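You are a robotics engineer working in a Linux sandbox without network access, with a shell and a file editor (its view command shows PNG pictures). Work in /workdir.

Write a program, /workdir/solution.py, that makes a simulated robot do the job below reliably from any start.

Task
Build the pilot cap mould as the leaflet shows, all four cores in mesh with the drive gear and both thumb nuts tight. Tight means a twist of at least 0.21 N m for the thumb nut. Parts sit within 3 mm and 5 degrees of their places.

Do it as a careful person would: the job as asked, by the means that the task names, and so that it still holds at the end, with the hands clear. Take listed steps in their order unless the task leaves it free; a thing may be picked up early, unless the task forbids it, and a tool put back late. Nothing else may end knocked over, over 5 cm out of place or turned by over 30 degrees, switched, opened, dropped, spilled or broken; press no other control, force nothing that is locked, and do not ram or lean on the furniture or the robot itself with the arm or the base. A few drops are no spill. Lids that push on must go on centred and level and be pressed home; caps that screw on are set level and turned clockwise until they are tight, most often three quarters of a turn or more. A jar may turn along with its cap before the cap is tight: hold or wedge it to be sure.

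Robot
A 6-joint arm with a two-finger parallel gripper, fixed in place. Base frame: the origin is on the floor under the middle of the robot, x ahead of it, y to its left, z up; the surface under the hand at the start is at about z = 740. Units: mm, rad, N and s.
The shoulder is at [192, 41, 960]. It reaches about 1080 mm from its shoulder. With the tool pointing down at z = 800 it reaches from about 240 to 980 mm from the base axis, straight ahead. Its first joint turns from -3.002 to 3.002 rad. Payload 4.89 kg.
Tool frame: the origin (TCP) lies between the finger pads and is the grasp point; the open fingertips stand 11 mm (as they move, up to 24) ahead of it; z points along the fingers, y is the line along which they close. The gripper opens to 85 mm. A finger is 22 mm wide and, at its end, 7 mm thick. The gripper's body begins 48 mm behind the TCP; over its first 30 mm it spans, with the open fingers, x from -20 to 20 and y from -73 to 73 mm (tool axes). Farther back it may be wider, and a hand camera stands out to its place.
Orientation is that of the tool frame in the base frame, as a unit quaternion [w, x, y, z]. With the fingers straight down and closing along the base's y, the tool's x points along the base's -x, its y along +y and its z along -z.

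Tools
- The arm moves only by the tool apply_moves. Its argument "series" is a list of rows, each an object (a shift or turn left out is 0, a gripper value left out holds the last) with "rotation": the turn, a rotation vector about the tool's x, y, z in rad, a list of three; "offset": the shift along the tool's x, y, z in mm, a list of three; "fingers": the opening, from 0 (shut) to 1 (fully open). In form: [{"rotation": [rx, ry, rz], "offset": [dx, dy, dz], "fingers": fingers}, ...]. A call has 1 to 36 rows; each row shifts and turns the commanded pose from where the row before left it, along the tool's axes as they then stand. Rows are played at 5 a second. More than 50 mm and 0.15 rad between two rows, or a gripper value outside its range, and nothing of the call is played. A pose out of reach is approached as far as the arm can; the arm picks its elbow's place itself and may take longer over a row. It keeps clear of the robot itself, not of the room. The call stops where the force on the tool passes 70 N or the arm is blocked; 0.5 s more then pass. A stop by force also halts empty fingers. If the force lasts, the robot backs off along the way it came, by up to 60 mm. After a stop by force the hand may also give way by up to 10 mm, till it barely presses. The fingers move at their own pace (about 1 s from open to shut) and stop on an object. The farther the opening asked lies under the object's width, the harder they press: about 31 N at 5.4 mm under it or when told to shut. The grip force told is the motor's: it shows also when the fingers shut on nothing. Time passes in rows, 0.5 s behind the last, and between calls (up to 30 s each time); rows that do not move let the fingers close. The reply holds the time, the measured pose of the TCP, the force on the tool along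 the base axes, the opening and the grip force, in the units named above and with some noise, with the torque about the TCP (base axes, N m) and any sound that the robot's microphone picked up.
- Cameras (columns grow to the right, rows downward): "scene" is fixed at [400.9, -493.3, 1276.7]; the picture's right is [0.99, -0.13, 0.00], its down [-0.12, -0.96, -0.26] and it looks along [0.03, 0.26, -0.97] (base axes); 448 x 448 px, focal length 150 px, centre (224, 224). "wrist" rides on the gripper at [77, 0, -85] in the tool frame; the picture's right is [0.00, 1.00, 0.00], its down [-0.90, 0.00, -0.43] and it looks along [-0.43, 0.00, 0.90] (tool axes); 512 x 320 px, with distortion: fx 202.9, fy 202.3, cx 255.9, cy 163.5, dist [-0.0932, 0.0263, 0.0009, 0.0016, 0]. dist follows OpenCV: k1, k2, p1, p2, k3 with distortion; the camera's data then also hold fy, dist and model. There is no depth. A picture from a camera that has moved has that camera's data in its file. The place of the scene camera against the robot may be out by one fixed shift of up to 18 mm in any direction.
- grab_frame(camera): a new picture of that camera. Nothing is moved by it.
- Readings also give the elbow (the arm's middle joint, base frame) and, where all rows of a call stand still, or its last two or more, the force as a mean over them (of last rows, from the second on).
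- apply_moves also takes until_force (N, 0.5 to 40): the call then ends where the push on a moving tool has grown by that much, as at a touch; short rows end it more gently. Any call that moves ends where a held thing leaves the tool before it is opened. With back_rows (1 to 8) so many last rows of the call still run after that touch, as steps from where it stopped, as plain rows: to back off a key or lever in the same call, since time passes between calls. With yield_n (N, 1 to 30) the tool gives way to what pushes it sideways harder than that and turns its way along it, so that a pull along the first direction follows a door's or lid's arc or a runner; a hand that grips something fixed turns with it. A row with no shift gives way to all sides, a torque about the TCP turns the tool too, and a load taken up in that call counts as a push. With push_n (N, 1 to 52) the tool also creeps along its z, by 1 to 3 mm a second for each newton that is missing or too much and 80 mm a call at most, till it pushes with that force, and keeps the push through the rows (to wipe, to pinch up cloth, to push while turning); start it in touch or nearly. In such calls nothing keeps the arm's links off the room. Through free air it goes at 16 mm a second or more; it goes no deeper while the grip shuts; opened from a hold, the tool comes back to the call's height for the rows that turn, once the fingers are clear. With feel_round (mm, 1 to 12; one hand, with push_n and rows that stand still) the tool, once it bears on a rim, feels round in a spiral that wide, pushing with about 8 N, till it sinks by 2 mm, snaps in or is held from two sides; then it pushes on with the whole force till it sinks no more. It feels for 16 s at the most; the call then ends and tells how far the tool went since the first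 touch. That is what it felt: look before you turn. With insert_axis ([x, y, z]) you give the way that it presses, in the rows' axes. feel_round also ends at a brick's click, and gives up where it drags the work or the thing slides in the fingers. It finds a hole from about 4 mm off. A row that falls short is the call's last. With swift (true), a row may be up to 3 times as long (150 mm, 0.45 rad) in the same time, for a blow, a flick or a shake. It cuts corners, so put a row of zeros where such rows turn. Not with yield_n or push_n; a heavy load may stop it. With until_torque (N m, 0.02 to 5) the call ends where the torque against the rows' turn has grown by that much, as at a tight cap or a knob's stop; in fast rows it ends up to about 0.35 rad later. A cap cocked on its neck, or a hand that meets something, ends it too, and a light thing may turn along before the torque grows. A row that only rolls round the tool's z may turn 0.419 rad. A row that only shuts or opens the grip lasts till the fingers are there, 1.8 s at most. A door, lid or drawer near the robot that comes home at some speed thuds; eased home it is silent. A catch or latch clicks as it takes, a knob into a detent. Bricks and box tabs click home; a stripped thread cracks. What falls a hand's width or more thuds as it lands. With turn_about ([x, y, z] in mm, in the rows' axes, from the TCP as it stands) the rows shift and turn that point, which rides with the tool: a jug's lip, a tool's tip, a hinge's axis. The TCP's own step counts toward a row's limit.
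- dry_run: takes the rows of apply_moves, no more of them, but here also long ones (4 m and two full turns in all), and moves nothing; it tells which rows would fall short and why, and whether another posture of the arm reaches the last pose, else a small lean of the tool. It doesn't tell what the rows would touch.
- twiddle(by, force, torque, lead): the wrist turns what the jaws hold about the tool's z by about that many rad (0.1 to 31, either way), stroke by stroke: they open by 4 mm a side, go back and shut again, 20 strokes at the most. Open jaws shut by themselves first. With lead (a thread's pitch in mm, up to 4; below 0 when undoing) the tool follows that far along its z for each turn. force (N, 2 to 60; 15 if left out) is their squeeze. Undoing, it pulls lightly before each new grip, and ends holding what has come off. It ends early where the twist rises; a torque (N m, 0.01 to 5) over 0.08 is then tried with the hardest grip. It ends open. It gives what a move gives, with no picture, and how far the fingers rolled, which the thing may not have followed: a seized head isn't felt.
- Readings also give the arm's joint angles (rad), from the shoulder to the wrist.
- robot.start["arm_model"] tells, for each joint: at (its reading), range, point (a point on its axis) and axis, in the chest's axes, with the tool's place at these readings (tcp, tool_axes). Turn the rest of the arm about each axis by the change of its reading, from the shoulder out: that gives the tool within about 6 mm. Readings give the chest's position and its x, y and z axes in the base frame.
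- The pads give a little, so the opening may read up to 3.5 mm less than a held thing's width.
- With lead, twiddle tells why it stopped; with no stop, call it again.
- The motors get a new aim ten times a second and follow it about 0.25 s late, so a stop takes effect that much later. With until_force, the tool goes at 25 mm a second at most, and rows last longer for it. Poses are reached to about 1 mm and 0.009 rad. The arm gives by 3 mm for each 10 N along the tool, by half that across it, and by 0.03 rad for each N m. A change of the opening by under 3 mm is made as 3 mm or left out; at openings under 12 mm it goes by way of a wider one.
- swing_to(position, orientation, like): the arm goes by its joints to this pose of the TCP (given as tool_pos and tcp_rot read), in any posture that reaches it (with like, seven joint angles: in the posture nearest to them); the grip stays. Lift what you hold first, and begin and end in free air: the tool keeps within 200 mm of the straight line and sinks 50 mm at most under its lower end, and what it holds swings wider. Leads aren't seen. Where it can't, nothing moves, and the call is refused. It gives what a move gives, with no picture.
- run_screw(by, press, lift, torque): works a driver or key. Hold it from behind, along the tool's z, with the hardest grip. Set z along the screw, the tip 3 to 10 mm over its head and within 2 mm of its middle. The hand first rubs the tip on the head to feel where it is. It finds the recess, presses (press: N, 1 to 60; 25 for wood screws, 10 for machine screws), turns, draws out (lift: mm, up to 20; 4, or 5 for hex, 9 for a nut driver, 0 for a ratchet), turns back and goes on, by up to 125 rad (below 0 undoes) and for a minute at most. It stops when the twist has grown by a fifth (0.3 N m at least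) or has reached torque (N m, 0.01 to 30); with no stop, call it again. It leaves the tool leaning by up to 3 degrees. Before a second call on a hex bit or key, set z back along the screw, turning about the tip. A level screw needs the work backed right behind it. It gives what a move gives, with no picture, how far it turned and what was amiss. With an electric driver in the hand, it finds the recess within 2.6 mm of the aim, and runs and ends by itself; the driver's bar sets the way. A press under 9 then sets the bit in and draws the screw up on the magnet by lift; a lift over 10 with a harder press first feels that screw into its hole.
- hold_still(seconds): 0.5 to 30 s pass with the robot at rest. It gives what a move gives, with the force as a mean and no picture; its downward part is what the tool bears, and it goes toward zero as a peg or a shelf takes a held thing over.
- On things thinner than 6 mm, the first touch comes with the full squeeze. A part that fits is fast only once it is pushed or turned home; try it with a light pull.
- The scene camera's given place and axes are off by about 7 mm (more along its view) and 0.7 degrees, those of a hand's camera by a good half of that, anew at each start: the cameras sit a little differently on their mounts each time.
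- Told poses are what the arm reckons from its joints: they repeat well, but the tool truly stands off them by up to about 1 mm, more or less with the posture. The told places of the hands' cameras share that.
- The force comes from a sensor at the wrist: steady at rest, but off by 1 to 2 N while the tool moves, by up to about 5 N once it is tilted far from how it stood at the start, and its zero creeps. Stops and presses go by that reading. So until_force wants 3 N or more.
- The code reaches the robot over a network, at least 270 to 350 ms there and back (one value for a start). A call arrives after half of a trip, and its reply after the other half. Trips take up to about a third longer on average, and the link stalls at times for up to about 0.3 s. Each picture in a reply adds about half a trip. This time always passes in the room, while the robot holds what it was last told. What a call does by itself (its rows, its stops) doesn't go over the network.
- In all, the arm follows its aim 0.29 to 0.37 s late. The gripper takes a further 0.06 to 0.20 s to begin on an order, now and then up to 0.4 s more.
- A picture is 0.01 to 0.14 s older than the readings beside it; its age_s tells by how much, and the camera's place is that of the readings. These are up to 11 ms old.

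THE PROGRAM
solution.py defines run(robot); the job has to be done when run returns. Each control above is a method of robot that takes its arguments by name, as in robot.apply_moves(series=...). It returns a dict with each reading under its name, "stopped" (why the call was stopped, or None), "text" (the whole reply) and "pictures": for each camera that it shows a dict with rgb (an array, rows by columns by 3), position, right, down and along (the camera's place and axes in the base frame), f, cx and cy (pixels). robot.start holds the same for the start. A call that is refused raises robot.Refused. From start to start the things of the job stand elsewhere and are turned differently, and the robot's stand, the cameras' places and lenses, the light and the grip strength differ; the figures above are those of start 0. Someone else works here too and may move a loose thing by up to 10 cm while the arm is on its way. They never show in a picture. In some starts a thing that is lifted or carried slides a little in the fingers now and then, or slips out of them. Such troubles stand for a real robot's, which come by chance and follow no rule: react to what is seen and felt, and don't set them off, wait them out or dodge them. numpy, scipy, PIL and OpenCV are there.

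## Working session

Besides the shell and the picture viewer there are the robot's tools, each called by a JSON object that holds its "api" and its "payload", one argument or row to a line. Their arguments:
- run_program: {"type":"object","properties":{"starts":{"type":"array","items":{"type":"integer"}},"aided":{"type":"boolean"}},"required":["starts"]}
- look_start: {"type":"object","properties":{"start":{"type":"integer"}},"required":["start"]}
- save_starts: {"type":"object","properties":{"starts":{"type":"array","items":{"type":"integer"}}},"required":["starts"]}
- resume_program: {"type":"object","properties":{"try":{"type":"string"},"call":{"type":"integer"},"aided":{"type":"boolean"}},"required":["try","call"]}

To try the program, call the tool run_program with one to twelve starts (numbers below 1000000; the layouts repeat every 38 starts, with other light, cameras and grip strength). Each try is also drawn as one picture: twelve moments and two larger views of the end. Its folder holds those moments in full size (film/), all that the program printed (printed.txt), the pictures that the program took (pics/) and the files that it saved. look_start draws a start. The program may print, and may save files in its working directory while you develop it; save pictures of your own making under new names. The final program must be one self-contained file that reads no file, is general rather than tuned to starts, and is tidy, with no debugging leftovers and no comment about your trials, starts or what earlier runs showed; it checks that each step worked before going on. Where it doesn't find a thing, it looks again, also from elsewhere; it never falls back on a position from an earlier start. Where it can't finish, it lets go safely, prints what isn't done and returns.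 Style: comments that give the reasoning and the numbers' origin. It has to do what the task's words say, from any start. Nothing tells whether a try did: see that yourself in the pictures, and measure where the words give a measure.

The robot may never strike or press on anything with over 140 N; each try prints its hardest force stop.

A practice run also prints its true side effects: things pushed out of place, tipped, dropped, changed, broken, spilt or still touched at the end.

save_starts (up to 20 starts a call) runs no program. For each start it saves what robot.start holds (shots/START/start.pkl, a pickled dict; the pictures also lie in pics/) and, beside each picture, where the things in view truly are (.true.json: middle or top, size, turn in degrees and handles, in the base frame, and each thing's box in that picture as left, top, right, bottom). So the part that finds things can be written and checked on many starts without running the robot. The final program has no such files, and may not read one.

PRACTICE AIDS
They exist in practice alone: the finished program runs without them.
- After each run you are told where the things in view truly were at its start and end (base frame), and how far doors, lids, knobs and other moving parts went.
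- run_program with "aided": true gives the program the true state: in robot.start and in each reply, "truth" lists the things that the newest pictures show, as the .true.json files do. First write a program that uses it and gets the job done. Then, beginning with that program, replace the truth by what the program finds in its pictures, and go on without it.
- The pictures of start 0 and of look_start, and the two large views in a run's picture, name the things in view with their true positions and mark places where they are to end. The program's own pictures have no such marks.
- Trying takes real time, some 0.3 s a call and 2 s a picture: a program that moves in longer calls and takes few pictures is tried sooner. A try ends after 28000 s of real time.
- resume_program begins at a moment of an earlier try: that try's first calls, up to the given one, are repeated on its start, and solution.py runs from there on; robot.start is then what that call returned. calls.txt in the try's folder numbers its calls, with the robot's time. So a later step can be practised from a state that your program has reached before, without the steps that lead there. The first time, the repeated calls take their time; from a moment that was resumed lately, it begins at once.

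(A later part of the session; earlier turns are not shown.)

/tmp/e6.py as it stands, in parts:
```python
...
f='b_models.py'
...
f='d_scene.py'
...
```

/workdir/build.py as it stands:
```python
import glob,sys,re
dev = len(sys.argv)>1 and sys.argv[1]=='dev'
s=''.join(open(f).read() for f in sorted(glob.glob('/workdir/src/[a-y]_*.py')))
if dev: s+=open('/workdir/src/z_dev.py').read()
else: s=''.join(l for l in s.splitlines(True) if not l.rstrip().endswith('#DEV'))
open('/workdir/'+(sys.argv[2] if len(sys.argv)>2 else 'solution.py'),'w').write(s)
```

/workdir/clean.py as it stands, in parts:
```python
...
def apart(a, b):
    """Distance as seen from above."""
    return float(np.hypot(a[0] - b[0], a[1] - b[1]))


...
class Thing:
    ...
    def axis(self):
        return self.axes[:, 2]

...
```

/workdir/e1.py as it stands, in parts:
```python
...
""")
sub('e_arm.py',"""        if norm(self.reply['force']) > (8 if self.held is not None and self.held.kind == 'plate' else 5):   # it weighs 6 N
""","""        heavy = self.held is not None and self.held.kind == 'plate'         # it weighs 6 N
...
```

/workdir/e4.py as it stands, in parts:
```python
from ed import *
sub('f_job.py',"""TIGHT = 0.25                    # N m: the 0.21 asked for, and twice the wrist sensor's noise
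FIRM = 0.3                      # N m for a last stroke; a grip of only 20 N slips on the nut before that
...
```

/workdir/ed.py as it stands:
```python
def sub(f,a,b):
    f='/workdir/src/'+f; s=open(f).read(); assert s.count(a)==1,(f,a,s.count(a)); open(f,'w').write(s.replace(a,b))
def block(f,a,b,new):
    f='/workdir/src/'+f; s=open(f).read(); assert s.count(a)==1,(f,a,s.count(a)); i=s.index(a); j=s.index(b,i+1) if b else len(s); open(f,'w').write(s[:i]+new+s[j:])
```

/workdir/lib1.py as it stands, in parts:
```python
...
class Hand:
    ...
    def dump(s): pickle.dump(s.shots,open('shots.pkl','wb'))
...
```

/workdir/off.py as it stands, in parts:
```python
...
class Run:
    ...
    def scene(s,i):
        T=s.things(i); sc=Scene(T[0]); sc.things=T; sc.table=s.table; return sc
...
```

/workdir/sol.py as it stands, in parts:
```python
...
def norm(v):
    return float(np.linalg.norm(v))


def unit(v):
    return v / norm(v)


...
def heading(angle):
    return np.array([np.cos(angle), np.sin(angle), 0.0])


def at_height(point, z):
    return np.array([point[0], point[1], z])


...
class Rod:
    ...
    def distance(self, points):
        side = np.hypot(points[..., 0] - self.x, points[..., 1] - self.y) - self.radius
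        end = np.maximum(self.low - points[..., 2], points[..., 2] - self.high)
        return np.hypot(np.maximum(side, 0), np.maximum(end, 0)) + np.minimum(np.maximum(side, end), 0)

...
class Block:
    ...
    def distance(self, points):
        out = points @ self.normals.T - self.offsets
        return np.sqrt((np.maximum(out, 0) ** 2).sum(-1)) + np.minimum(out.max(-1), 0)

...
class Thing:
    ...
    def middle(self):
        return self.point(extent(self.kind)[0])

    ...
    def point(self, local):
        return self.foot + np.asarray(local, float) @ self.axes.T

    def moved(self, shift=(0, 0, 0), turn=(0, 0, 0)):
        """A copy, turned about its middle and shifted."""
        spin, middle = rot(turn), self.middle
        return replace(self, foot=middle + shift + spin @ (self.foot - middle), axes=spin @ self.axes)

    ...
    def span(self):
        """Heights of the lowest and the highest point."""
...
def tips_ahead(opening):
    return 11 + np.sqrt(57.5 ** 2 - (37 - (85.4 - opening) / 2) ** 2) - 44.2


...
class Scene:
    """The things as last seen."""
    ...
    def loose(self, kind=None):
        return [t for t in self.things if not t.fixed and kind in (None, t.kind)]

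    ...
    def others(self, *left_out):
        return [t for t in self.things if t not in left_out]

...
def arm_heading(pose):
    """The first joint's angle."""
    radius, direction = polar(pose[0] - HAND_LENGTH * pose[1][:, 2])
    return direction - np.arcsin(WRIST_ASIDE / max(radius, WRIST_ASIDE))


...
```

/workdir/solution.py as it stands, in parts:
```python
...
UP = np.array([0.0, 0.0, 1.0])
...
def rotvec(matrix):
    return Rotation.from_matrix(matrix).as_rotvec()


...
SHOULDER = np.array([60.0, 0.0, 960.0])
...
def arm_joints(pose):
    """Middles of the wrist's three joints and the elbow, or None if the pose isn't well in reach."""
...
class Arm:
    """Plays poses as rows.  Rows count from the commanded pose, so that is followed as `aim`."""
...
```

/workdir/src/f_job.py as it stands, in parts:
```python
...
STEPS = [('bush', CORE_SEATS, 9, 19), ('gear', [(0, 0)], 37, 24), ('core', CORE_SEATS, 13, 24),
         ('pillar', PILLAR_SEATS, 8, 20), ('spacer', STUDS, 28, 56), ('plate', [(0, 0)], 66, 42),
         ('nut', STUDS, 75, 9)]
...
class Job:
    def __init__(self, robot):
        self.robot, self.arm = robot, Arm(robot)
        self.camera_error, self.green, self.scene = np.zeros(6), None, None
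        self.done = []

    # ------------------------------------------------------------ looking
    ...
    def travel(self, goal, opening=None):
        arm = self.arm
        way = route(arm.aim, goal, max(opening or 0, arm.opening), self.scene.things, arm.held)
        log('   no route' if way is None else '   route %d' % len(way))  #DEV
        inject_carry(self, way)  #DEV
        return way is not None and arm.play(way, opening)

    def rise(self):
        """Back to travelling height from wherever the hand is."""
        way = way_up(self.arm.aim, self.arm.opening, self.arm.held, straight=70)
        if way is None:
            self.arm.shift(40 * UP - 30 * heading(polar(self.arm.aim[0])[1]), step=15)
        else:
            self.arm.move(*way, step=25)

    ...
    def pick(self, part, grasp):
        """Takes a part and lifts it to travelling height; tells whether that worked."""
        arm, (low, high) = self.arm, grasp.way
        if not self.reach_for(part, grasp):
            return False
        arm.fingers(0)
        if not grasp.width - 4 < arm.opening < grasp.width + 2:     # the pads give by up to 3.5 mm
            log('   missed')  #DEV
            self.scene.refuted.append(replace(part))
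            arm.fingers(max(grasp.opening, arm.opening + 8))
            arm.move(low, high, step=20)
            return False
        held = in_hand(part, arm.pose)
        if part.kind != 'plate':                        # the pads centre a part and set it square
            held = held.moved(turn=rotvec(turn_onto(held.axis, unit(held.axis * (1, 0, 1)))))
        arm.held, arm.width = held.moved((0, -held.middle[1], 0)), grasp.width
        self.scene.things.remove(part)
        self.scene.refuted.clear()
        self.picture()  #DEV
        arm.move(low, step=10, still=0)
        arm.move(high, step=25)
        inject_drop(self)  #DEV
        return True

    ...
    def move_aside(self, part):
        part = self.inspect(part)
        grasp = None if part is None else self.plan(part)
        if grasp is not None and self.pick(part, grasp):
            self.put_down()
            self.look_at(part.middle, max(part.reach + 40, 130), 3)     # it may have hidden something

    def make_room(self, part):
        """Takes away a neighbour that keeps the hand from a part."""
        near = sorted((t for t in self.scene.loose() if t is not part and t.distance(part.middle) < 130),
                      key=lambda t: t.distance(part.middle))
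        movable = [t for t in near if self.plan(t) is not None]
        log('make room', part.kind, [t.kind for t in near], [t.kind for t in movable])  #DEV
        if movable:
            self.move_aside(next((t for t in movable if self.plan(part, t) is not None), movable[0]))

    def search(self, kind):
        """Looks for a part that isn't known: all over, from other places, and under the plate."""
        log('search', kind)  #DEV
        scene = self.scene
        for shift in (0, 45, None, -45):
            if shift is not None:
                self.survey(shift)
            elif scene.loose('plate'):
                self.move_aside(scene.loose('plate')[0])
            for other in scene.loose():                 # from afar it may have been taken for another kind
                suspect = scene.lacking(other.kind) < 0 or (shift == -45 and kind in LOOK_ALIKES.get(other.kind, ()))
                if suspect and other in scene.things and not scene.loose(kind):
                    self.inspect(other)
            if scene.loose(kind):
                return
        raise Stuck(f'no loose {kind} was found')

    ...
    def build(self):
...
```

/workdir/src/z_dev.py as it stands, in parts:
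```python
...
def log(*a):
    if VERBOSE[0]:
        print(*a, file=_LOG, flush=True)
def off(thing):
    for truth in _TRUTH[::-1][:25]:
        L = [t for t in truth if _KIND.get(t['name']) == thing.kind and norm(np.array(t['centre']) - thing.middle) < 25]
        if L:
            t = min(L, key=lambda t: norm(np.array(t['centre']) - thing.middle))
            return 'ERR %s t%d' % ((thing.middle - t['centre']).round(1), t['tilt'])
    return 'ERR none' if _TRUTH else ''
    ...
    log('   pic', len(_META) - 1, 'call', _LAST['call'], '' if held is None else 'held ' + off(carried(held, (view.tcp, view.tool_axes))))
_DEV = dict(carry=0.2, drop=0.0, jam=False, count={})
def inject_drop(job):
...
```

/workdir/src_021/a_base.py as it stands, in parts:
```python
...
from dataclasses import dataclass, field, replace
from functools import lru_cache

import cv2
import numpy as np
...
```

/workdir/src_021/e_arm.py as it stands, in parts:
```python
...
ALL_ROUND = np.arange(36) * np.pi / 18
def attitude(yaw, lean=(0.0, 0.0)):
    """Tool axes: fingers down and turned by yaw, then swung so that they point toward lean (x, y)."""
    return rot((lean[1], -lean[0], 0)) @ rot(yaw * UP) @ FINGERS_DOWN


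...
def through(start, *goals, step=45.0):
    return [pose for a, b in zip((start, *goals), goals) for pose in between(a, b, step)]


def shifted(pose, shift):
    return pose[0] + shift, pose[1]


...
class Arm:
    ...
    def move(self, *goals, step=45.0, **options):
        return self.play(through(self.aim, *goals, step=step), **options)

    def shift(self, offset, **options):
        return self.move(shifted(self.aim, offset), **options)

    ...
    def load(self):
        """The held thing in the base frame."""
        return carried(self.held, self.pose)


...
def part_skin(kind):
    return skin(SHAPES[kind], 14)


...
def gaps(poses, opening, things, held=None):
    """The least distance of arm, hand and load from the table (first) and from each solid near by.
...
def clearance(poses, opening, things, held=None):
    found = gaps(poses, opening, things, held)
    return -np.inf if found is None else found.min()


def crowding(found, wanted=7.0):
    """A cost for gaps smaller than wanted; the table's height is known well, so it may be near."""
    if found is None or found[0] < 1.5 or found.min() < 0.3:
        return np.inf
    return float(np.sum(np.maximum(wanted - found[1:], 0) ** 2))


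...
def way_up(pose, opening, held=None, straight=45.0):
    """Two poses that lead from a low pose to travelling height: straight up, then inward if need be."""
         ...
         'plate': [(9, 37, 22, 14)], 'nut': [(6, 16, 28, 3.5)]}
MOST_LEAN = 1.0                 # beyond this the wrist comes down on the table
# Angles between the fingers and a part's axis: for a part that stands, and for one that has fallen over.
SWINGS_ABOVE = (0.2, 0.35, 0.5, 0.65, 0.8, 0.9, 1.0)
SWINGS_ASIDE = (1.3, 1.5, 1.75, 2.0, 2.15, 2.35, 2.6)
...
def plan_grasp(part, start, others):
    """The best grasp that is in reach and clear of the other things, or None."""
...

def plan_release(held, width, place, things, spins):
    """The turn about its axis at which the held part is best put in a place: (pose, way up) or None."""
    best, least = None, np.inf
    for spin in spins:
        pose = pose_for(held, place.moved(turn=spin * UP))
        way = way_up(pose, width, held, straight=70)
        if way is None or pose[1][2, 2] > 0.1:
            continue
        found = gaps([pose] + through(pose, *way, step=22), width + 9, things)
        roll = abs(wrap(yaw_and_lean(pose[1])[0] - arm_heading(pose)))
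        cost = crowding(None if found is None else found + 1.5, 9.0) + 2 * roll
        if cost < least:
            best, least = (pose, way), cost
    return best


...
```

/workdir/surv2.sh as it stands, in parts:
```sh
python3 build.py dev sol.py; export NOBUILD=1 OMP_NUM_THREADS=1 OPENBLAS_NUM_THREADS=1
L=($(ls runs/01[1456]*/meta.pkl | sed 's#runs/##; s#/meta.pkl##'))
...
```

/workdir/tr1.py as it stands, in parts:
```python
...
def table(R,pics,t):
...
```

```bash
cd /workdir; cat > e5.py <<'E'
from ed import *
sub('e_arm.py','''def plan_release(held''','''def plan_push(part, others):
    """A push with the shut fingers that gets a part to where it can be taken: (poses, its shift) or None."""
    points, (bottom, top) = part.point(part_skin(part.kind)), part.span()
    near = [t for t in others if t.distance(part.middle) < 420]
    best, least = None, np.inf

    def room(shift):
        return np.array([min(t.distance(points + shift).min(), 0) for t in near])

    for angle in ALL_ROUND[::2]:
        ahead = heading(angle)
        if any(np.any(room(share * PUSH * ahead) < room(0) - 1) for share in (0.25, 0.5, 0.75, 1)):
            continue
        grasp = plan_grasp(part.moved(PUSH * ahead), (part.middle, attitude(angle)), others)
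        for z in np.arange(bottom + 3, top - 4, 2.5) if grasp is not None else ():
            for yaw in angle + np.arange(4) * np.pi / 2:
                poses = ((at_height(part.middle, z + tips_ahead(0)) - back * ahead, attitude(yaw))
                         for back in np.arange(12, part.reach + 25, 2))
                behind = next((pose for pose in poses if clearance([pose], 0, [part]) > 2), None)
                way = None if behind is None else way_up(behind, 0)
                if way is not None:
                    path = [*way[::-1], behind, shifted(behind, (PUSH + 3) * ahead)]
                    # A low push is best, since it doesn't tip the part.
                    cost = grasp.cost + 4 * (z - bottom) + crowding(gaps(through(*path, step=15), 0, near))
                    if cost < least:
                        best, least = (path, PUSH * ahead), cost
    return best


def plan_release(held''')
sub('e_arm.py','''MOST_LEAN = 1.0                 # beyond this the wrist comes down on the table
''','''MOST_LEAN = 1.0                 # beyond this the wrist comes down on the table
PUSH = 35.0                     # a part pushed this far from a wall has room for an open finger beside it
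''')
block('f_job.py','    def make_room(self, part):','    def search(','''    def push_free(self, part):
        """Pushes a part away from what it has rolled against; tells whether there was a way to."""
        plan = plan_push(part, self.scene.others(part))
        if plan is None:
            return False
        (high, low, behind, end), shift = plan
        log('EVENT push', part.kind, shift.round(), behind[0].round(), off(part))  #DEV
        if self.travel(high, 0):
            if self.arm.move(low, step=20, until_force=10) and self.arm.move(behind, step=3, until_force=6):
                self.arm.move(end, step=3, until_force=10)
                self.arm.shift(-4 * unit(shift), still=0)
                part.foot = part.foot + shift
            self.rise()
        return True

    def make_room(self, part):
        """Takes away a neighbour that keeps the hand from a part, or gets the part out of its corner."""
        near = sorted((t for t in self.scene.loose() if t is not part and t.distance(part.middle) < 130),
                      key=lambda t: t.distance(part.middle))
        movable = [t for t in near if self.plan(t) is not None]
        log('make room', part.kind, [t.kind for t in near], [t.kind for t in movable])  #DEV
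        culprit = next((t for t in movable if self.plan(part, t) is not None), None)
        if culprit is not None:
            self.move_aside(culprit)
        elif not self.push_free(part) and movable:
            self.move_aside(movable[0])

''')
sub('z_dev.py',"_DEV = dict(carry=0.2,","_DEV = dict(carry=0.0,")
E
python3 e5.py; cat > mkres.py <<'E'
"""mkres.py RUN PIC: dev build that goes on from the state at picture PIC of RUN; prints the call number."""
import sys,pickle,base64,zlib,os,numpy as np
run,i=sys.argv[1],int(sys.argv[2]); d=pickle.load(open(f'runs/{run}/meta.pkl','rb')); m=d['meta'][i]
st=dict(things=[(k,f.tolist(),a.tolist(),x) for k,f,a,x in m['things']],error=list(map(float,m['error'])),green=list(map(float,m['green'])),table=d['table'].tobytes())
os.system('python3 build.py dev')
open('solution.py','a').write('''
import base64, zlib
_ST = _pickle.loads(zlib.decompress(base64.b64decode(%r)))
def _bearings(self):
    things = [Thing(k, np.array(f), np.array(a), x) for k, f, a, x in _ST['things']]
    self.camera_error, self.green = np.array(_ST['error']), np.array(_ST['green'])
    self.scene = Scene(things[0]); self.scene.things = things
    self.scene.table = np.unpackbits(np.frombuffer(_ST['table'], np.uint8))[:self.scene.table.size].reshape(self.scene.table.shape) > 0
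_fill = Job.fill
def _fill2(self, seat, entry):
    same = [t for t in self.scene.things if t.fixed and t.kind == seat.kind and norm(t.foot - seat.foot) < 3]
    if same: self.scene.things.remove(same[0])
    else: _fill(self, seat, entry)
Job.get_bearings, Job.fill = _bearings, _fill2
if %r: STEPS = STEPS[:1 + [s[0] for s in STEPS].index(%r)]
''' % (base64.b64encode(zlib.compress(pickle.dumps(st))), len(sys.argv)>3, sys.argv[-1]))
print('call',m['call'],[(k,f.round().tolist()) for k,f,a,x in m['things'] if not x], m['held'])
E
grep -n -m3 -B3 "make room" runs/023_start177/log.txt | grep "pic\|make"; grep -n "   pic\|make room" runs/023_start177/log.txt | grep -m1 -B2 "make room";  grep -n "   pic\|make room" runs/023_start168/log.txt | grep -m1 -B2 "make room"
cat > t15.py <<'E'
import pickle,time,sys,os; os.system('python3 build.py dev sol.py')
from sol import *
for run,i,kind in eval(sys.argv[1]):
    m=pickle.load(open(f'runs/{run}/meta.pkl','rb'))['meta'][i]
    things=[Thing(k,f,a,x) for k,f,a,x in m['things']]
    for p in things:
        if p.kind==kind and not p.fixed:
            t=time.time(); r=plan_push(p,[o for o in things if o is not p]); print(run,p.middle.round(),np.degrees(p.tilt).round(),None if r is None else ([q[0].round() for q in r[0]],r[1].round()),round(time.time()-t,1))
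E
```

```text
693:make room pillar [] []
709:make room pillar [] []
725:make room pillar [] []
684:   pic 95 call 365 
687:   pic 96 call 367 
693:make room pillar [] []
711:   pic 105 call 370 
714:   pic 106 call 372 
718:make room core [] []
```

```bash
cd /workdir; python3 t15.py "[('023_start177',99,'pillar'),('023_start168',109,'core')]"; python3 mkres.py 023_start177 99 pillar
```

```text
023_start177 [ 637. -112.  748.] 90.0 ([array([ 696., -133.,  892.]), array([ 696., -133.,  820.]), array([ 696., -133.,  775.]), array([ 660., -120.,  775.])], array([-33.,  12.,   0.])) 6.8
023_start168 [ 566. -210.  795.] 49.0 ([array([ 558., -257.,  892.]), array([ 558., -257.,  878.]), array([ 558., -257.,  833.]), array([ 565., -220.,  833.])], array([ 6., 34.,  0.])) 4.5
call 373 [('plate', [576.0, -652.0, 741.0]), ('nut', [605.0, -453.0, 740.0]), ('nut', [731.0, -414.0, 740.0]), ('spacer', [737.0, -295.0, 740.0]), ('spacer', [784.0, -343.0, 740.0]), ('pillar', [687.0, -111.0, 748.0])] None
```

```bash
cd /workdir; cat > e6.py <<'E'
from ed import *
sub('e_arm.py','''                    # A low push is best, since it doesn't tip the part.
                    cost = grasp.cost + 4 * (z - bottom) + crowding(gaps(through(*path, step=15), 0, near))
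''','''                    # A push low down and near the middle is best: it neither tips the part nor turns it.
                    cost = grasp.cost + 4 * (z - bottom) + 3 * apart(behind[0], part.middle)
                    cost += crowding(gaps(through(*path, step=15), 0, near))
''')
E
python3 e6.py; python3 t15.py "[('023_start177',99,'pillar'),('023_start168',109,'core')]"; python3 mkres.py 023_start177 99 pillar
```

```text
023_start177 [ 637. -112.  748.] 90.0 ([array([ 634., -133.,  892.]), array([ 634., -133.,  820.]), array([ 634., -133.,  775.]), array([640., -96., 775.])], array([ 6., 34.,  0.])) 6.6
023_start168 [ 566. -210.  795.] 49.0 ([array([ 558., -257.,  892.]), array([ 558., -257.,  878.]), array([ 558., -257.,  833.]), array([ 565., -220.,  833.])], array([ 6., 34.,  0.])) 4.5
call 373 [('plate', [576.0, -652.0, 741.0]), ('nut', [605.0, -453.0, 740.0]), ('nut', [731.0, -414.0, 740.0]), ('spacer', [737.0, -295.0, 740.0]), ('spacer', [784.0, -343.0, 740.0]), ('pillar', [687.0, -111.0, 748.0])] None
```

{"api": "resume_program", "payload": {
  "try": "023_start177",
  "call": 373,
  "aided": true
}}

```text
start 177: the program ran to its end; ended at 1869 s after 257 calls; force stops 0; side effects: none; picture: runs/024_start177/film.png
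truly, at the start (base frame, mm): bronze bush middle [532.0, 152.0, 754.0], turned -131.0 degrees; geared core middle [371.0, 66.0, 780.0], turned 179.0 degrees; bronze bush middle [520.0, 98.0, 754.0], turned 167.0 degrees; geared core middle [815.0, -56.0, 780.0], turned -8.0 degrees; bronze bush middle [453.0, -149.0, 754.0], turned -96.0 degrees; geared core middle [749.0, -172.0, 780.0], turned -43.0 degrees; bronze bush middle [966.0, 26.0, 754.0], turned 26.0 degrees; geared core middle [585.0, 13.0, 780.0], turned -16.0 degrees; drive gear middle [454.0, -255.0, 753.0], turned 177.0 degrees; guide pillar middle [661.0, -23.0, 796.0], turned -91.0 degrees; black spacer middle [737.0, -295.0, 759.0], turned 134.0 degrees; guide pillar middle [724.0, -24.0, 796.0], turned -91.0 degrees; black spacer middle [786.0, -343.0, 759.0], turned 17.0 degrees; stripper plate middle [576.0, -652.0, 758.0], turned 39.0 degrees; thumb nut middle [604.0, -453.0, 748.0], turned -164.0 degrees; thumb nut middle [731.0, -414.0, 748.0], turned -149.0 degrees
truly, at the end (base frame, mm): bronze bush middle [585.0, -220.0, 763.0], turned 139.0 degrees; geared core middle [584.0, -280.0, 793.0], turned -121.0 degrees; geared core middle [584.0, -220.0, 793.0], turned -8.0 degrees; bronze bush middle [646.0, -220.0, 763.0], turned -164.0 degrees; geared core middle [646.0, -220.0, 793.0], turned -26.0 degrees; bronze bush middle [584.0, -280.0, 763.0], turned 26.0 degrees; geared core middle [645.0, -280.0, 793.0], turned -13.0 degrees; drive gear middle [615.0, -250.0, 790.0], turned 154.0 degrees; guide pillar middle [638.0, -111.0, 748.0], turned -89.0 degrees; black spacer middle [737.0, -295.0, 759.0], turned 134.0 degrees; guide pillar middle [663.0, -168.0, 798.0], turned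 -121.0 degrees; black spacer middle [786.0, -343.0, 759.0], turned 17.0 degrees; stripper plate middle [576.0, -652.0, 758.0], turned 39.0 degrees; thumb nut middle [604.0, -453.0, 748.0], turned -164.0 degrees; thumb nut middle [731.0, -414.0, 748.0], turned -149.0 degrees; core holder middle [694.0, 37.0, 754.0], turned -91.0 degrees
Stopped: a pillar could not be built in. Not built in: 1 pillar, 2 spacer, 1 plate, 2 nut.
```

```bash
cd /workdir; grep -m1 -A12 "EVENT push" runs/024_start177/log.txt | cut -c1-220
```

```text
EVENT push pillar [ 6. 34.  0.] [ 636. -134.  775.] ERR [ 1.4 -0.9  0. ] t90
   route 6
   at 913.1 [635.8, -133.4, 892.4] -10.1 F [0.7, 0.0, -0.1] Tz -0.01 w 0.0 27.7 
   at 917.2 [635.5, -133.9, 819.8] -10.1 F [0.9, -0.1, 0.6] Tz 0.01 w 0.0 27.9 
   at 920.2 [636.7, -133.4, 793.8] -10.1 F [0.6, -0.2, 0.4] Tz 0.01 w 0.0 28.3 stopped in row 11: the force on the tool changed by as much as was asked; the commanded pose now lies on the row's line, as far along as the 
   at 922.4 [636.2, -133.5, 892.8] -10.1 F [0.6, 0.0, -0.3] Tz 0.0 w 0.0 27.9 
inspect pillar [ 639. -112.  748.]
   route 2
   at 925.0 [715.5, -126.3, 879.5] -10.9 F [-0.1, -0.2, 0.5] Tz -0.01 w 84.4 0.1 
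   pic 3 call 12 
   route 5
   at 927.5 [640.6, -111.9, 884.3] -10.7 F [0.2, 1.1, -0.3] Tz -0.07 w 85.1 0.1 
   pic 4 call 14 
```

```bash
cd /workdir; cat > e7.py <<'E'
from ed import *
block('e_arm.py','def plan_push(part, others):','def plan_release(held','''def plan_push(part, others, tried):
    """A push with the shut fingers that gets a part to where it can be taken: (poses, its shift) or None.

    A push low down and near the middle is best, since it neither tips the part nor turns it.
    """
    points, (bottom, top) = part.point(part_skin(part.kind)), part.span()
    near = [t for t in others if t.distance(part.middle) < 420]
    best, least = None, np.inf

    def overlap(shift):
        return np.array([max(-t.distance(points + shift).min(), 0) for t in near])

    for angle in np.arctan2(part.axis[1], part.axis[0]) + ALL_ROUND[::3]:
        ahead = heading(angle)
        if any(np.any(overlap(share * PUSH * ahead) > overlap(0) + 1) for share in (0.25, 0.5, 0.75, 1)):
            continue
        grasp = plan_grasp(part.moved(PUSH * ahead), (part.middle, attitude(angle)), others)
        if grasp is None:
            continue
        doubt = grasp.cost + 100 * sum(unit(shift) @ ahead > 0.95 for shift in tried)
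        for z, turn in product(np.arange(bottom + 3, top - 4, 2.5), ALL_ROUND[::9]):
            poses = ((at_height(part.middle, z + tips_ahead(0)) - back * ahead, attitude(angle + turn))
                     for back in np.arange(12, part.reach + 25))
            behind = next((pose for pose in poses if clearance([pose], 0, [part]) > 1), None)
            way = None if behind is None else way_up(behind, 0)
            if way is not None:
                path = [*way[::-1], behind, shifted(behind, (PUSH + 3) * ahead)]
                cost = doubt + 4 * (z - bottom) + 3 * apart(behind[0], part.middle)
                cost += crowding(gaps(through(*path, step=15), 0, near))
                if cost < least:
                    best, least = (path, PUSH * ahead), cost
    return best


''')
sub('a_base.py',"from functools import lru_cache\n","from functools import lru_cache\nfrom itertools import product\n")
sub('f_job.py',"plan = plan_push(part, self.scene.others(part))","plan = plan_push(part, self.scene.others(part), self.pushes)")
sub('f_job.py',"""        (high, low, behind, end), shift = plan
""","""        (high, low, behind, end), shift = plan
        self.pushes.append(shift)
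""")
sub('f_job.py',"""        self.done = []
""","""        self.done = []                                  # the kinds of the parts that are built in
        self.pushes = []                                # pushes tried since a part was last taken
""")
sub('f_job.py',"""        self.scene.refuted.clear()
""","""        self.scene.refuted.clear()
        self.pushes.clear()
""")
E
python3 e7.py; sed -i 's/if o is not p\])/if o is not p],[])/' t15.py; python3 t15.py "[('023_start177',99,'pillar'),('023_start168',109,'core')]"; python3 mkres.py 023_start177 99 pillar
```

```text
023_start177 [ 637. -112.  748.] 90.0 ([array([ 638., -132.,  892.]), array([ 638., -132.,  820.]), array([ 638., -132.,  775.]), array([637., -94., 775.])], array([-1., 35.,  0.])) 4.8
023_start168 [ 566. -210.  795.] 49.0 ([array([ 565., -256.,  892.]), array([ 565., -256.,  878.]), array([ 565., -256.,  833.]), array([ 566., -218.,  833.])], array([ 1., 35.,  0.])) 3.0
call 373 [('plate', [576.0, -652.0, 741.0]), ('nut', [605.0, -453.0, 740.0]), ('nut', [731.0, -414.0, 740.0]), ('spacer', [737.0, -295.0, 740.0]), ('spacer', [784.0, -343.0, 740.0]), ('pillar', [687.0, -111.0, 748.0])] None
```

{"api": "resume_program", "payload": {
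  "try": "023_start177",
  "call": 373,
  "aided": true
}}

```text
start 177: the program ran to its end; ended at 1037 s after 60 calls; force stops 0; side effects: none; picture: runs/025_start177/film.png
truly, at the start (base frame, mm): bronze bush middle [532.0, 152.0, 754.0], turned -131.0 degrees; geared core middle [371.0, 66.0, 780.0], turned 179.0 degrees; bronze bush middle [520.0, 98.0, 754.0], turned 167.0 degrees; geared core middle [815.0, -56.0, 780.0], turned -8.0 degrees; bronze bush middle [453.0, -149.0, 754.0], turned -96.0 degrees; geared core middle [749.0, -172.0, 780.0], turned -43.0 degrees; bronze bush middle [966.0, 26.0, 754.0], turned 26.0 degrees; geared core middle [585.0, 13.0, 780.0], turned -16.0 degrees; drive gear middle [454.0, -255.0, 753.0], turned 177.0 degrees; guide pillar middle [661.0, -23.0, 796.0], turned -91.0 degrees; black spacer middle [737.0, -295.0, 759.0], turned 134.0 degrees; guide pillar middle [724.0, -24.0, 796.0], turned -91.0 degrees; black spacer middle [786.0, -343.0, 759.0], turned 17.0 degrees; stripper plate middle [576.0, -652.0, 758.0], turned 39.0 degrees; thumb nut middle [604.0, -453.0, 748.0], turned -164.0 degrees; thumb nut middle [731.0, -414.0, 748.0], turned -149.0 degrees
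truly, at the end (base frame, mm): bronze bush middle [585.0, -220.0, 763.0], turned 139.0 degrees; geared core middle [584.0, -280.0, 793.0], turned -121.0 degrees; geared core middle [584.0, -220.0, 793.0], turned -8.0 degrees; bronze bush middle [646.0, -220.0, 763.0], turned -164.0 degrees; geared core middle [646.0, -220.0, 793.0], turned -26.0 degrees; geared core middle [645.0, -280.0, 793.0], turned -13.0 degrees; drive gear middle [615.0, -250.0, 790.0], turned 154.0 degrees; guide pillar middle [567.0, -332.0, 798.0], turned 51.0 degrees; black spacer middle [737.0, -295.0, 759.0], turned 134.0 degrees; guide pillar middle [663.0, -168.0, 798.0], turned -121.0 degrees; black spacer middle [786.0, -343.0, 759.0], turned 17.0 degrees; stripper plate middle [576.0, -652.0, 758.0], turned 39.0 degrees; thumb nut middle [604.0, -453.0, 748.0], turned -164.0 degrees; thumb nut middle [731.0, -414.0, 748.0], turned -149.0 degrees; plate rest middle [736.0, -538.0, 749.0], turned -84.0 degrees; core holder middle [694.0, 37.0, 754.0], turned -91.0 degrees
The mould is built and both thumb nuts are tight.
```

```bash
cd /workdir; python3 brief.py 025_start177; python3 mkres.py 023_start168 106 core | cut -c1-60
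```

```text
025_start177 i make:room EVENT:push Ppi/86 put Ppi✓ cpu 12
call 372 [('plate', [653.0, -655.0, 759.0]), ('nut', [697.0,
```

{"api": "resume_program", "payload": {
  "try": "023_start168",
  "call": 372,
  "aided": true
}}

```text
start 168: the program ran to its end; ended at 1958 s after 471 calls; force stops 2, the hardest at 70 N; side effects: none; picture: runs/026_start168/film.png
truly, at the start (base frame, mm): bronze bush middle [412.0, -186.0, 754.0], turned 140.0 degrees; geared core middle [488.0, 189.0, 780.0], turned 146.0 degrees; bronze bush middle [741.0, -172.0, 754.0], turned 26.0 degrees; geared core middle [666.0, -234.0, 780.0], turned 154.0 degrees; bronze bush middle [723.0, 186.0, 754.0], turned -104.0 degrees; geared core middle [558.0, 172.0, 780.0], turned -44.0 degrees; bronze bush middle [744.0, -333.0, 754.0], turned 176.0 degrees; geared core middle [526.0, -9.0, 780.0], turned -168.0 degrees; drive gear middle [412.0, -317.0, 753.0], turned -51.0 degrees; guide pillar middle [633.0, -25.0, 796.0], turned -90.0 degrees; black spacer middle [411.0, -402.0, 759.0], turned -177.0 degrees; guide pillar middle [697.0, -25.0, 796.0], turned -90.0 degrees; stripper plate middle [652.0, -659.0, 775.0], turned 80.0 degrees; thumb nut middle [542.0, -572.0, 748.0], turned -86.0 degrees; thumb nut middle [696.0, -413.0, 748.0], turned 125.0 degrees
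truly, at the end (base frame, mm): bronze bush middle [596.0, -220.0, 763.0], turned 169.0 degrees; geared core middle [535.0, -280.0, 793.0], turned -71.0 degrees; geared core middle [596.0, -220.0, 793.0], turned -78.0 degrees; geared core middle [534.0, -219.0, 793.0], turned -65.0 degrees; geared core middle [595.0, -280.0, 793.0], turned -167.0 degrees; drive gear middle [565.0, -250.0, 790.0], turned -60.0 degrees; guide pillar middle [633.0, -25.0, 796.0], turned -90.0 degrees; black spacer middle [411.0, -402.0, 759.0], turned -177.0 degrees; guide pillar middle [697.0, -25.0, 796.0], turned -90.0 degrees; black spacer middle [485.0, -591.0, 759.0], turned 116.0 degrees; stripper plate middle [652.0, -659.0, 775.0], turned 80.0 degrees; thumb nut middle [542.0, -572.0, 748.0], turned -86.0 degrees; core holder middle [665.0, 35.0, 754.0], turned -90.0 degrees; leaflet middle [913.0, -276.0, 873.0], turned -84.0 degrees; plate rest middle [713.0, -587.0, 749.0], turned -91.0 degrees
A core has slipped out of the fingers.
A core has slipped out of the fingers.
A core has slipped out of the fingers.
The mould is built and both thumb nuts are tight.
```

```bash
cd /workdir; python3 brief.py 026_start168 | cut -c1-900; grep -n "stopped\| [a-z ]*force" runs/026_start168/log.txt | grep -v "as much as was asked" | cut -c1-260 | head; grep -n -B12 -m1 "70 N\|passed" runs/026_start168/log.txt | cut -c1-170
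```

```text
026_start168 Pco/86 BLOCK i CH make:room EVENT:push i i make:room EVENT:push Pco/86 NOROUTE NOROUTE NOROUTE NOROUTE DROPPED:core i Pco/100 put i Pco/52 BLOCK i Pco/52 BLOCK i Pco/52 BLOCK i CH Ppi/86 MISS search:core i CH Ppi/86 search:core i CH Ppi/86 MISS search:core i CH Psp/37 MISS search:core i CH Ppi/74 put search:core i Pco/123 DROPPED:core i Pco/52 put i Pco DROPPED:core i Pco~✓ cpu 193
104:   at 1019.7 [565.6, -172.3, 815.3] -87.9 F [3.8, 0.9, -0.5] Tz -0.1 w 8.0 23.8 stopped in row 5: the force on the tool passed its limit at 70 N (the readings are from after the stop); the commanded pose is now the measured one
106:   at 1021.2 [565.7, -173.1, 823.7] -88.2 F [1.2, 0.9, -1.5] Tz -0.07 w 8.0 23.6 stopped in row 3: the force on the tool passed its limit at 70 N (the readings are from after the stop); the commanded pose is now the measured one
113:   at 1024.0 [561.0, -240.7, 862.8] -106.4 F [1.0, 0.4, 0.2] Tz -0.07 w 0.0 19.2 stopped in row 4: the held thing left the tool; the commanded pose is now the measured one
114:DROPPED core [ 553. -276.  851.] stopped in row 4: the held thing left the tool; the commanded pose is now the measured one
1121:   at 1789.4 [304.1, -502.0, 900.5] -74.8 F [-2.4, 0.9, 0.7] Tz -0.04 w 0.0 19.5 stopped in row 8: the held thing left the tool; the commanded pose is now the measured one
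1122:DROPPED core [ 297. -487.  902.] stopped in row 8: the held thing left the tool; the commanded pose is now the measured one
1227:   at 1880.2 [319.8, -524.4, 863.5] -100.1 F [0.5, 0.0, -0.7] Tz -0.05 w 0.0 17.2 stopped in row 5: the held thing left the tool; the commanded pose is now the measured one
1228:DROPPED core [ 320. -524.  825.] stopped in row 5: the held thing left the tool; the commanded pose is now the measured one
91-   refit holder [667.   34.3 754. ] tilt 0.0 by [ 0.5 -0.7  0. ] sup 0.92 area 28924 ERR [ 2.  -0.7  0. ] t0
92-   free core 62.5 [-28.6  -0.3 -13.8] 0.547 True
93-   refit core [ 566.9 -207.2  794.3] tilt 62.5 by [  1.4 -32.9   0.9] sup 0.2 area 6178 ERR [ 0.9  0.8 -1.7] t55
94-pick core cost 741 w 13 35 swing 86.0 tilt 62 ERR [ 0.9  0.8 -1.7] t55
95-   route 7
96-   at 1008.0 [565.9, -171.2, 900.8] -87.5 F [1.5, 1.0, 0.2] Tz -0.11 w 34.9 0.0 
97-   at 1011.4 [566.4, -172.1, 847.5] -87.4 F [1.3, 0.6, 0.6] Tz -0.08 w 34.9 0.1 
98-   pic 16 call 50 
99-   last look [-0.4  1.9  0. ] 0.4 0.41 1864 ERR [ 0.5  2.8 -1.7] t55
100-   at 1015.1 [565.4, -172.0, 802.4] -87.4 F [1.4, 0.7, 0.2] Tz -0.11 w 34.9 0.0 
101-   at 1017.5 [565.4, -170.6, 804.4] -87.4 F [0.88, 2.46, 2.66] Tz -0.1 w 11.2 23.6 
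102-   pic 17 call 53 held ERR [ 0.1  0.8 -1.7] t55
103:   NOTE ['stops so far: 1, the hardest at 70 N']
```

```bash
cd /workdir; grep -v "route" runs/026_start168/log.txt | awk '/^put down/{c++} c>=1' | grep -v "^plain\|^explain\|refit [^c]\|free [^c]\|   pic [0-9]* call [0-9]* $" | cut -c1-150 | head -44
```

```text
put down core [ 291. -487.  779.] 1.75
   pic 26 call 79 held ERR [ 0.  -0.9 -7.7] t90
   NOTE ['stops so far: 2, the hardest at 70 N']
   at 1081.3 [291.1, -486.9, 800.8] -76.4 F [0.4, 0.3, -2.0] Tz 0.0 w 23.7 23.8 
   NOTE ['stops so far: 2, the hardest at 70 N']
   at 1085.5 [290.8, -486.8, 772.6] -76.4 F [0.3, 0.9, -1.8] Tz -0.01 w 23.7 24.1 stopped in row 15: the force on the tool changed by as much as was a
   NOTE ['stops so far: 2, the hardest at 70 N']
   at 1087.6 [290.8, -486.9, 772.6] -76.4 F [0.1, 0.88, -0.04] Tz -0.01 w 34.0 0.0 
   NOTE ['stops so far: 2, the hardest at 70 N']
   at 1089.5 [290.6, -486.3, 816.9] -76.4 F [-0.4, 1.0, -0.6] Tz -0.04 w 34.0 0.1 
   NOTE ['stops so far: 2, the hardest at 70 N']
   at 1091.5 [290.7, -487.2, 891.3] -76.4 F [0.2, 0.8, -0.5] Tz -0.03 w 34.0 0.1 
   NOTE ['stops so far: 2, the hardest at 70 N']
   at 1094.7 [600.7, -307.0, 879.7] -65.0 F [-0.3, 0.9, 0.0] Tz -0.01 w 85.3 0.0 
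   NOTE ['stops so far: 2, the hardest at 70 N']
   at 1098.4 [605.5, -256.0, 884.0] -24.9 F [2.0, 0.5, -1.0] Tz -0.14 w 85.3 0.1 
   NOTE ['stops so far: 2, the hardest at 70 N']
   at 1102.2 [576.8, -300.9, 879.7] 14.9 F [0.7, 1.0, -0.1] Tz -0.03 w 85.3 0.1 
inspect core [ 294. -500.  758.]
   NOTE ['stops so far: 2, the hardest at 70 N']
   at 1105.6 [368.5, -480.5, 879.1] 15.4 F [0.7, 0.7, 0.1] Tz -0.03 w 85.3 0.1 
   NOTE ['stops so far: 2, the hardest at 70 N']
   at 1110.3 [297.9, -507.4, 883.5] -64.8 F [2.5, 0.4, -0.4] Tz -0.22 w 85.3 0.1 
   NOTE ['stops so far: 2, the hardest at 70 N']
   at 1114.1 [382.4, -487.2, 879.5] -105.0 F [0.0, 0.6, 0.0] Tz -0.02 w 85.3 0.0 
   free core 101.0 [0.  0.  0.4] 0.002 False
   refit core [ 297.4 -495.   758.4] tilt 100.3 by [3.4 5.3 0. ] sup 0.66 area 6557 ERR [1.4 0.  0.4] t100
   reconsider core 1.75 [ 297. -495.  758.] [('core', 1.75, 0.54), ('pillar', 1.78, 0.34)] 
pick core cost 109 w 24.4 46.4 swing 52.0 tilt 100 ERR [1.4 0.  0.4] t100
   NOTE ['stops so far: 2, the hardest at 70 N']
   at 1119.2 [289.0, -465.2, 897.7] -76.4 F [3.1, 1.1, -0.3] Tz -0.39 w 46.1 0.0 
   NOTE ['stops so far: 2, the hardest at 70 N']
   at 1123.8 [288.1, -464.6, 814.3] -76.4 F [2.9, 0.7, 0.0] Tz -0.32 w 46.1 0.2 
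   last look [ 1.5 -8.9  0. ] 0.39 0.49 2638 ERR [ 2.9 -8.9  0.4] t100
   NOTE ["out of reach, approached as far as the arm can: row 8 (row 8: the arm would meet the robot's body; short by 5.0 mm and 0.0 rad)", 'stops so 
   at 1127.0 [288.4, -464.5, 780.0] -76.4 F [2.4, 0.7, 0.0] Tz -0.3 w 46.1 0.0 
   blocked
   NOTE ['stops so far: 2, the hardest at 70 N']
   at 1129.6 [287.6, -464.8, 898.5] -76.4 F [2.3, 0.7, -0.7] Tz -0.3 w 46.1 0.1 
inspect core [ 297. -495.  758.]
   NOTE ['stops so far: 2, the hardest at 70 N']
   at 1132.2 [316.0, -533.4, 882.5] -64.6 F [0.8, 1.0, -0.1] Tz -0.07 w 85.3 0.0 
   NOTE ['stops so far: 2, the hardest at 70 N']
   at 1136.5 [391.3, -544.2, 880.4] 15.9 F [-0.3, 1.1, -0.3] Tz -0.02 w 85.3 0.0 
```

```bash
cd /workdir; grep -l "out of reach" runs/0*/log.txt | tr '\n' ' '; grep -h "out of reach" runs/0*/log.txt | sed 's/[0-9][0-9.]*/N/g' | cut -c1-140 | sort | uniq -c; python3 build.py dev; cat >> solution.py <<'E'

def run(robot):
    import re
    arm = Arm(robot); res = []
    for d in np.radians([-85, -65, -45, -25, -5, 15, 35]):
        for lean in (0.5, 0.75, 0.95):
            for side in (0, 0.7, -0.7):
                for z in (765, 790):
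                    ax = attitude(d + side, lean * heading(d + side)[:2])
                    poses = [(at_height(SHOULDER + r * heading(d), z), ax) for r in range(740, 360, -20)]
                    poses = [p for p in poses if arm_joints(p) is not None]
                    if not poses: continue
                    path = [arm.aim, shifted(poses[0], 150 * UP)] + poses
                    rows = [{'offset': ((b[0] - a[0]) @ a[1]).tolist(), 'rotation': rotvec(a[1].T @ b[1]).tolist()} for a, b in zip(path, path[1:])]
                    try: r = robot.dry_run(series=rows)
                    except robot.Refused as e: print(e); continue
                    res.append((d, lean, side, z, poses, r['text']))
    _pickle.dump(res, open('dry.pkl', 'wb'))
E
```

```text
runs/026_start168/log.txt       3    NOTE ["out of reach, approached as far as the arm can: row N (row N: the arm would meet the robot's body; short by N mm and N rad)", 'sto
```

{"api": "run_program", "payload": {
  "starts": [168],
  "aided": true
}}

```text
start 168: the program ran to its end; ended at 47 s after 126 calls; force stops 0; side effects: none; picture: runs/027_start168/film.png
truly, at the start (base frame, mm): bronze bush middle [412.0, -186.0, 754.0], turned 140.0 degrees; geared core middle [488.0, 189.0, 780.0], turned 146.0 degrees; bronze bush middle [741.0, -172.0, 754.0], turned 26.0 degrees; geared core middle [666.0, -234.0, 780.0], turned 154.0 degrees; bronze bush middle [723.0, 186.0, 754.0], turned -104.0 degrees; geared core middle [558.0, 172.0, 780.0], turned -44.0 degrees; bronze bush middle [744.0, -333.0, 754.0], turned 176.0 degrees; geared core middle [526.0, -9.0, 780.0], turned -168.0 degrees; drive gear middle [412.0, -317.0, 753.0], turned -51.0 degrees; guide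 pillar middle [633.0, -25.0, 796.0], turned -90.0 degrees; black spacer middle [411.0, -402.0, 759.0], turned -177.0 degrees; guide pillar middle [697.0, -25.0, 796.0], turned -90.0 degrees; stripper plate middle [652.0, -659.0, 775.0], turned 80.0 degrees; thumb nut middle [542.0, -572.0, 748.0], turned -86.0 degrees; thumb nut middle [696.0, -413.0, 748.0], turned 125.0 degrees
truly, at the end (base frame, mm): bronze bush middle [412.0, -186.0, 754.0], turned 140.0 degrees; geared core middle [488.0, 189.0, 780.0], turned 146.0 degrees; bronze bush middle [741.0, -172.0, 754.0], turned 26.0 degrees; geared core middle [666.0, -234.0, 780.0], turned 154.0 degrees; bronze bush middle [723.0, 186.0, 754.0], turned -104.0 degrees; geared core middle [558.0, 172.0, 780.0], turned -44.0 degrees; bronze bush middle [744.0, -333.0, 754.0], turned 176.0 degrees; geared core middle [526.0, -9.0, 780.0], turned -168.0 degrees; drive gear middle [412.0, -317.0, 753.0], turned -51.0 degrees; guide pillar middle [633.0, -25.0, 796.0], turned -90.0 degrees; black spacer middle [411.0, -402.0, 759.0], turned -177.0 degrees; guide pillar middle [697.0, -25.0, 796.0], turned -90.0 degrees; stripper plate middle [652.0, -659.0, 775.0], turned 80.0 degrees; thumb nut middle [542.0, -572.0, 748.0], turned -86.0 degrees; thumb nut middle [696.0, -413.0, 748.0], turned 125.0 degrees
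```

```bash
cd /workdir; python3 build.py dev sol.py; cat > t16.py <<'E'
from sol import *
import pickle,re
res=pickle.load(open('runs/027_start168/dry.pkl','rb'))
print(res[2][5][:500])
ok,bad=[],[]
for d,lean,side,z,poses,text in res:
    short={int(a):b for a,b in re.findall(r"row (\d+): ([^;]*)",text)}
    first=min(short) if short else 99
    for i,p in enumerate(poses):
        w,m,c,e=arm_joints(p); ah=heading(arm_heading(p))
        rec=((m-SHOULDER)@ah,m[2],c[0],c[1],m[0],m[1],np.degrees(d),lean,side)
        if i+2<first: ok.append(rec)
        elif i+2==first: bad.append(rec+(short[first][:40],))
ok=np.array(ok); print(len(ok),len(bad))
for b in sorted(bad,key=lambda b:-b[1])[::max(1,len(bad)//28)]: print(np.round(b[:6]),b[6:9],b[9])
print('max out of bad by z', [(z,max([round(b[0]) for b in bad if z<=b[1]<z+20],default=None)) for z in range(780,980,20)])
print('min out of ok by z', [(z,min([round(b[0]) for b in ok if z<=b[1]<z+20],default=None)) for z in range(780,980,20)])
E
python3 t16.py
```

```text
would fall short: row 12, 13, 14, 15, 16, 17 (row 12: the arm would meet the robot's body; short by 15.0 mm and 0.0 rad; no clear posture reaches the last pose from here; it does with the tool turned by [0.035, 0.489, -0.175] rad about the base axes)
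1811 23
[ 361.  980.  -65. -338.   60. -385.] (np.float64(-85.0), 0.5, 0.7) the arm would meet the robot's body
[ 228.  957.  -10. -217.  117. -258.] (np.float64(-85.0), 0.5, 0) the arm would meet the robot's body
[ 340.  956.  -64. -316.   60. -365.] (np.float64(-85.0), 0.5, 0.7) the arm would meet the robot's body
[ 351.  937.  -87. -319.   34. -375.] (np.float64(-85.0), 0.75, 0.7) the arm would meet the robot's body
[ 228.  932.  -10. -217.  117. -258.] (np.float64(-85.0), 0.5, 0) the arm would meet the robot's body
[ 228.  915.  -12. -217.  115. -258.] (np.float64(-65.0), 0.95, 0.7) the arm would meet the robot's body
[ 330.  913.  -86. -297.   34. -355.] (np.float64(-85.0), 0.75, 0.7) the arm would meet the robot's body
[ 231.  902.  -13. -219.  113. -262.] (np.float64(-85.0), 0.75, 0) the arm would meet the robot's body
[ 228.  890.  -12. -217.  115. -258.] (np.float64(-65.0), 0.95, 0.7) the arm would meet the robot's body
[ 231.  877.  -13. -219.  113. -262.] (np.float64(-85.0), 0.75, 0) the arm would meet the robot's body
[ 259.  857.  165. -237.  287. -183.] (np.float64(-65.0), 0.95, -0.7) the arm would meet the robot's body
[ 239.  857.   76. -238.  209. -230.] (np.float64(-85.0), 0.95, -0.7) the arm would meet the robot's body
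[ 210.  853.  192. -163.  296.  -80.] (np.float64(-25.0), 0.95, 0) the arm would meet the robot's body
[ 255.  852.  -18. -242.  109. -283.] (np.float64(-85.0), 0.95, 0) the arm would meet the robot's body
[ 255.  852.   69. -255.  203. -250.] (np.float64(-65.0), 0.95, 0) the arm would meet the robot's body
[ 277.  851.  170. -254.  293. -201.] (np.float64(-45.0), 0.95, 0) the arm would meet the robot's body
[ 279.  832.  173. -255.  295. -201.] (np.float64(-65.0), 0.95, -0.7) the arm would meet the robot's body
[ 259.  832.   77. -259.  211. -250.] (np.float64(-85.0), 0.95, -0.7) the arm would meet the robot's body
[ 219.  832.  211. -158.  308.  -66.] (np.float64(-45.0), 0.95, -0.7) the arm would meet the robot's body
[ 233.  827.  211. -177.  313.  -90.] (np.float64(-25.0), 0.95, 0) the arm would meet the robot's body
[ 255.  827.   69. -255.  203. -250.] (np.float64(-65.0), 0.95, 0) the arm would meet the robot's body
[ 277.  826.  -19. -265.  109. -303.] (np.float64(-85.0), 0.95, 0) the arm would meet the robot's body
[ 277.  826.  170. -254.  293. -201.] (np.float64(-45.0), 0.95, 0) the arm would meet the robot's body
max out of bad by z [(780, None), (800, None), (820, 279), (840, 277), (860, 231), (880, 228), (900, 330), (920, 351), (940, 340), (960, None)]
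min out of ok by z [(780, None), (800, None), (820, 187), (840, 199), (860, 209), (880, 224), (900, 224), (920, 222), (940, 222), (960, 235)]
```

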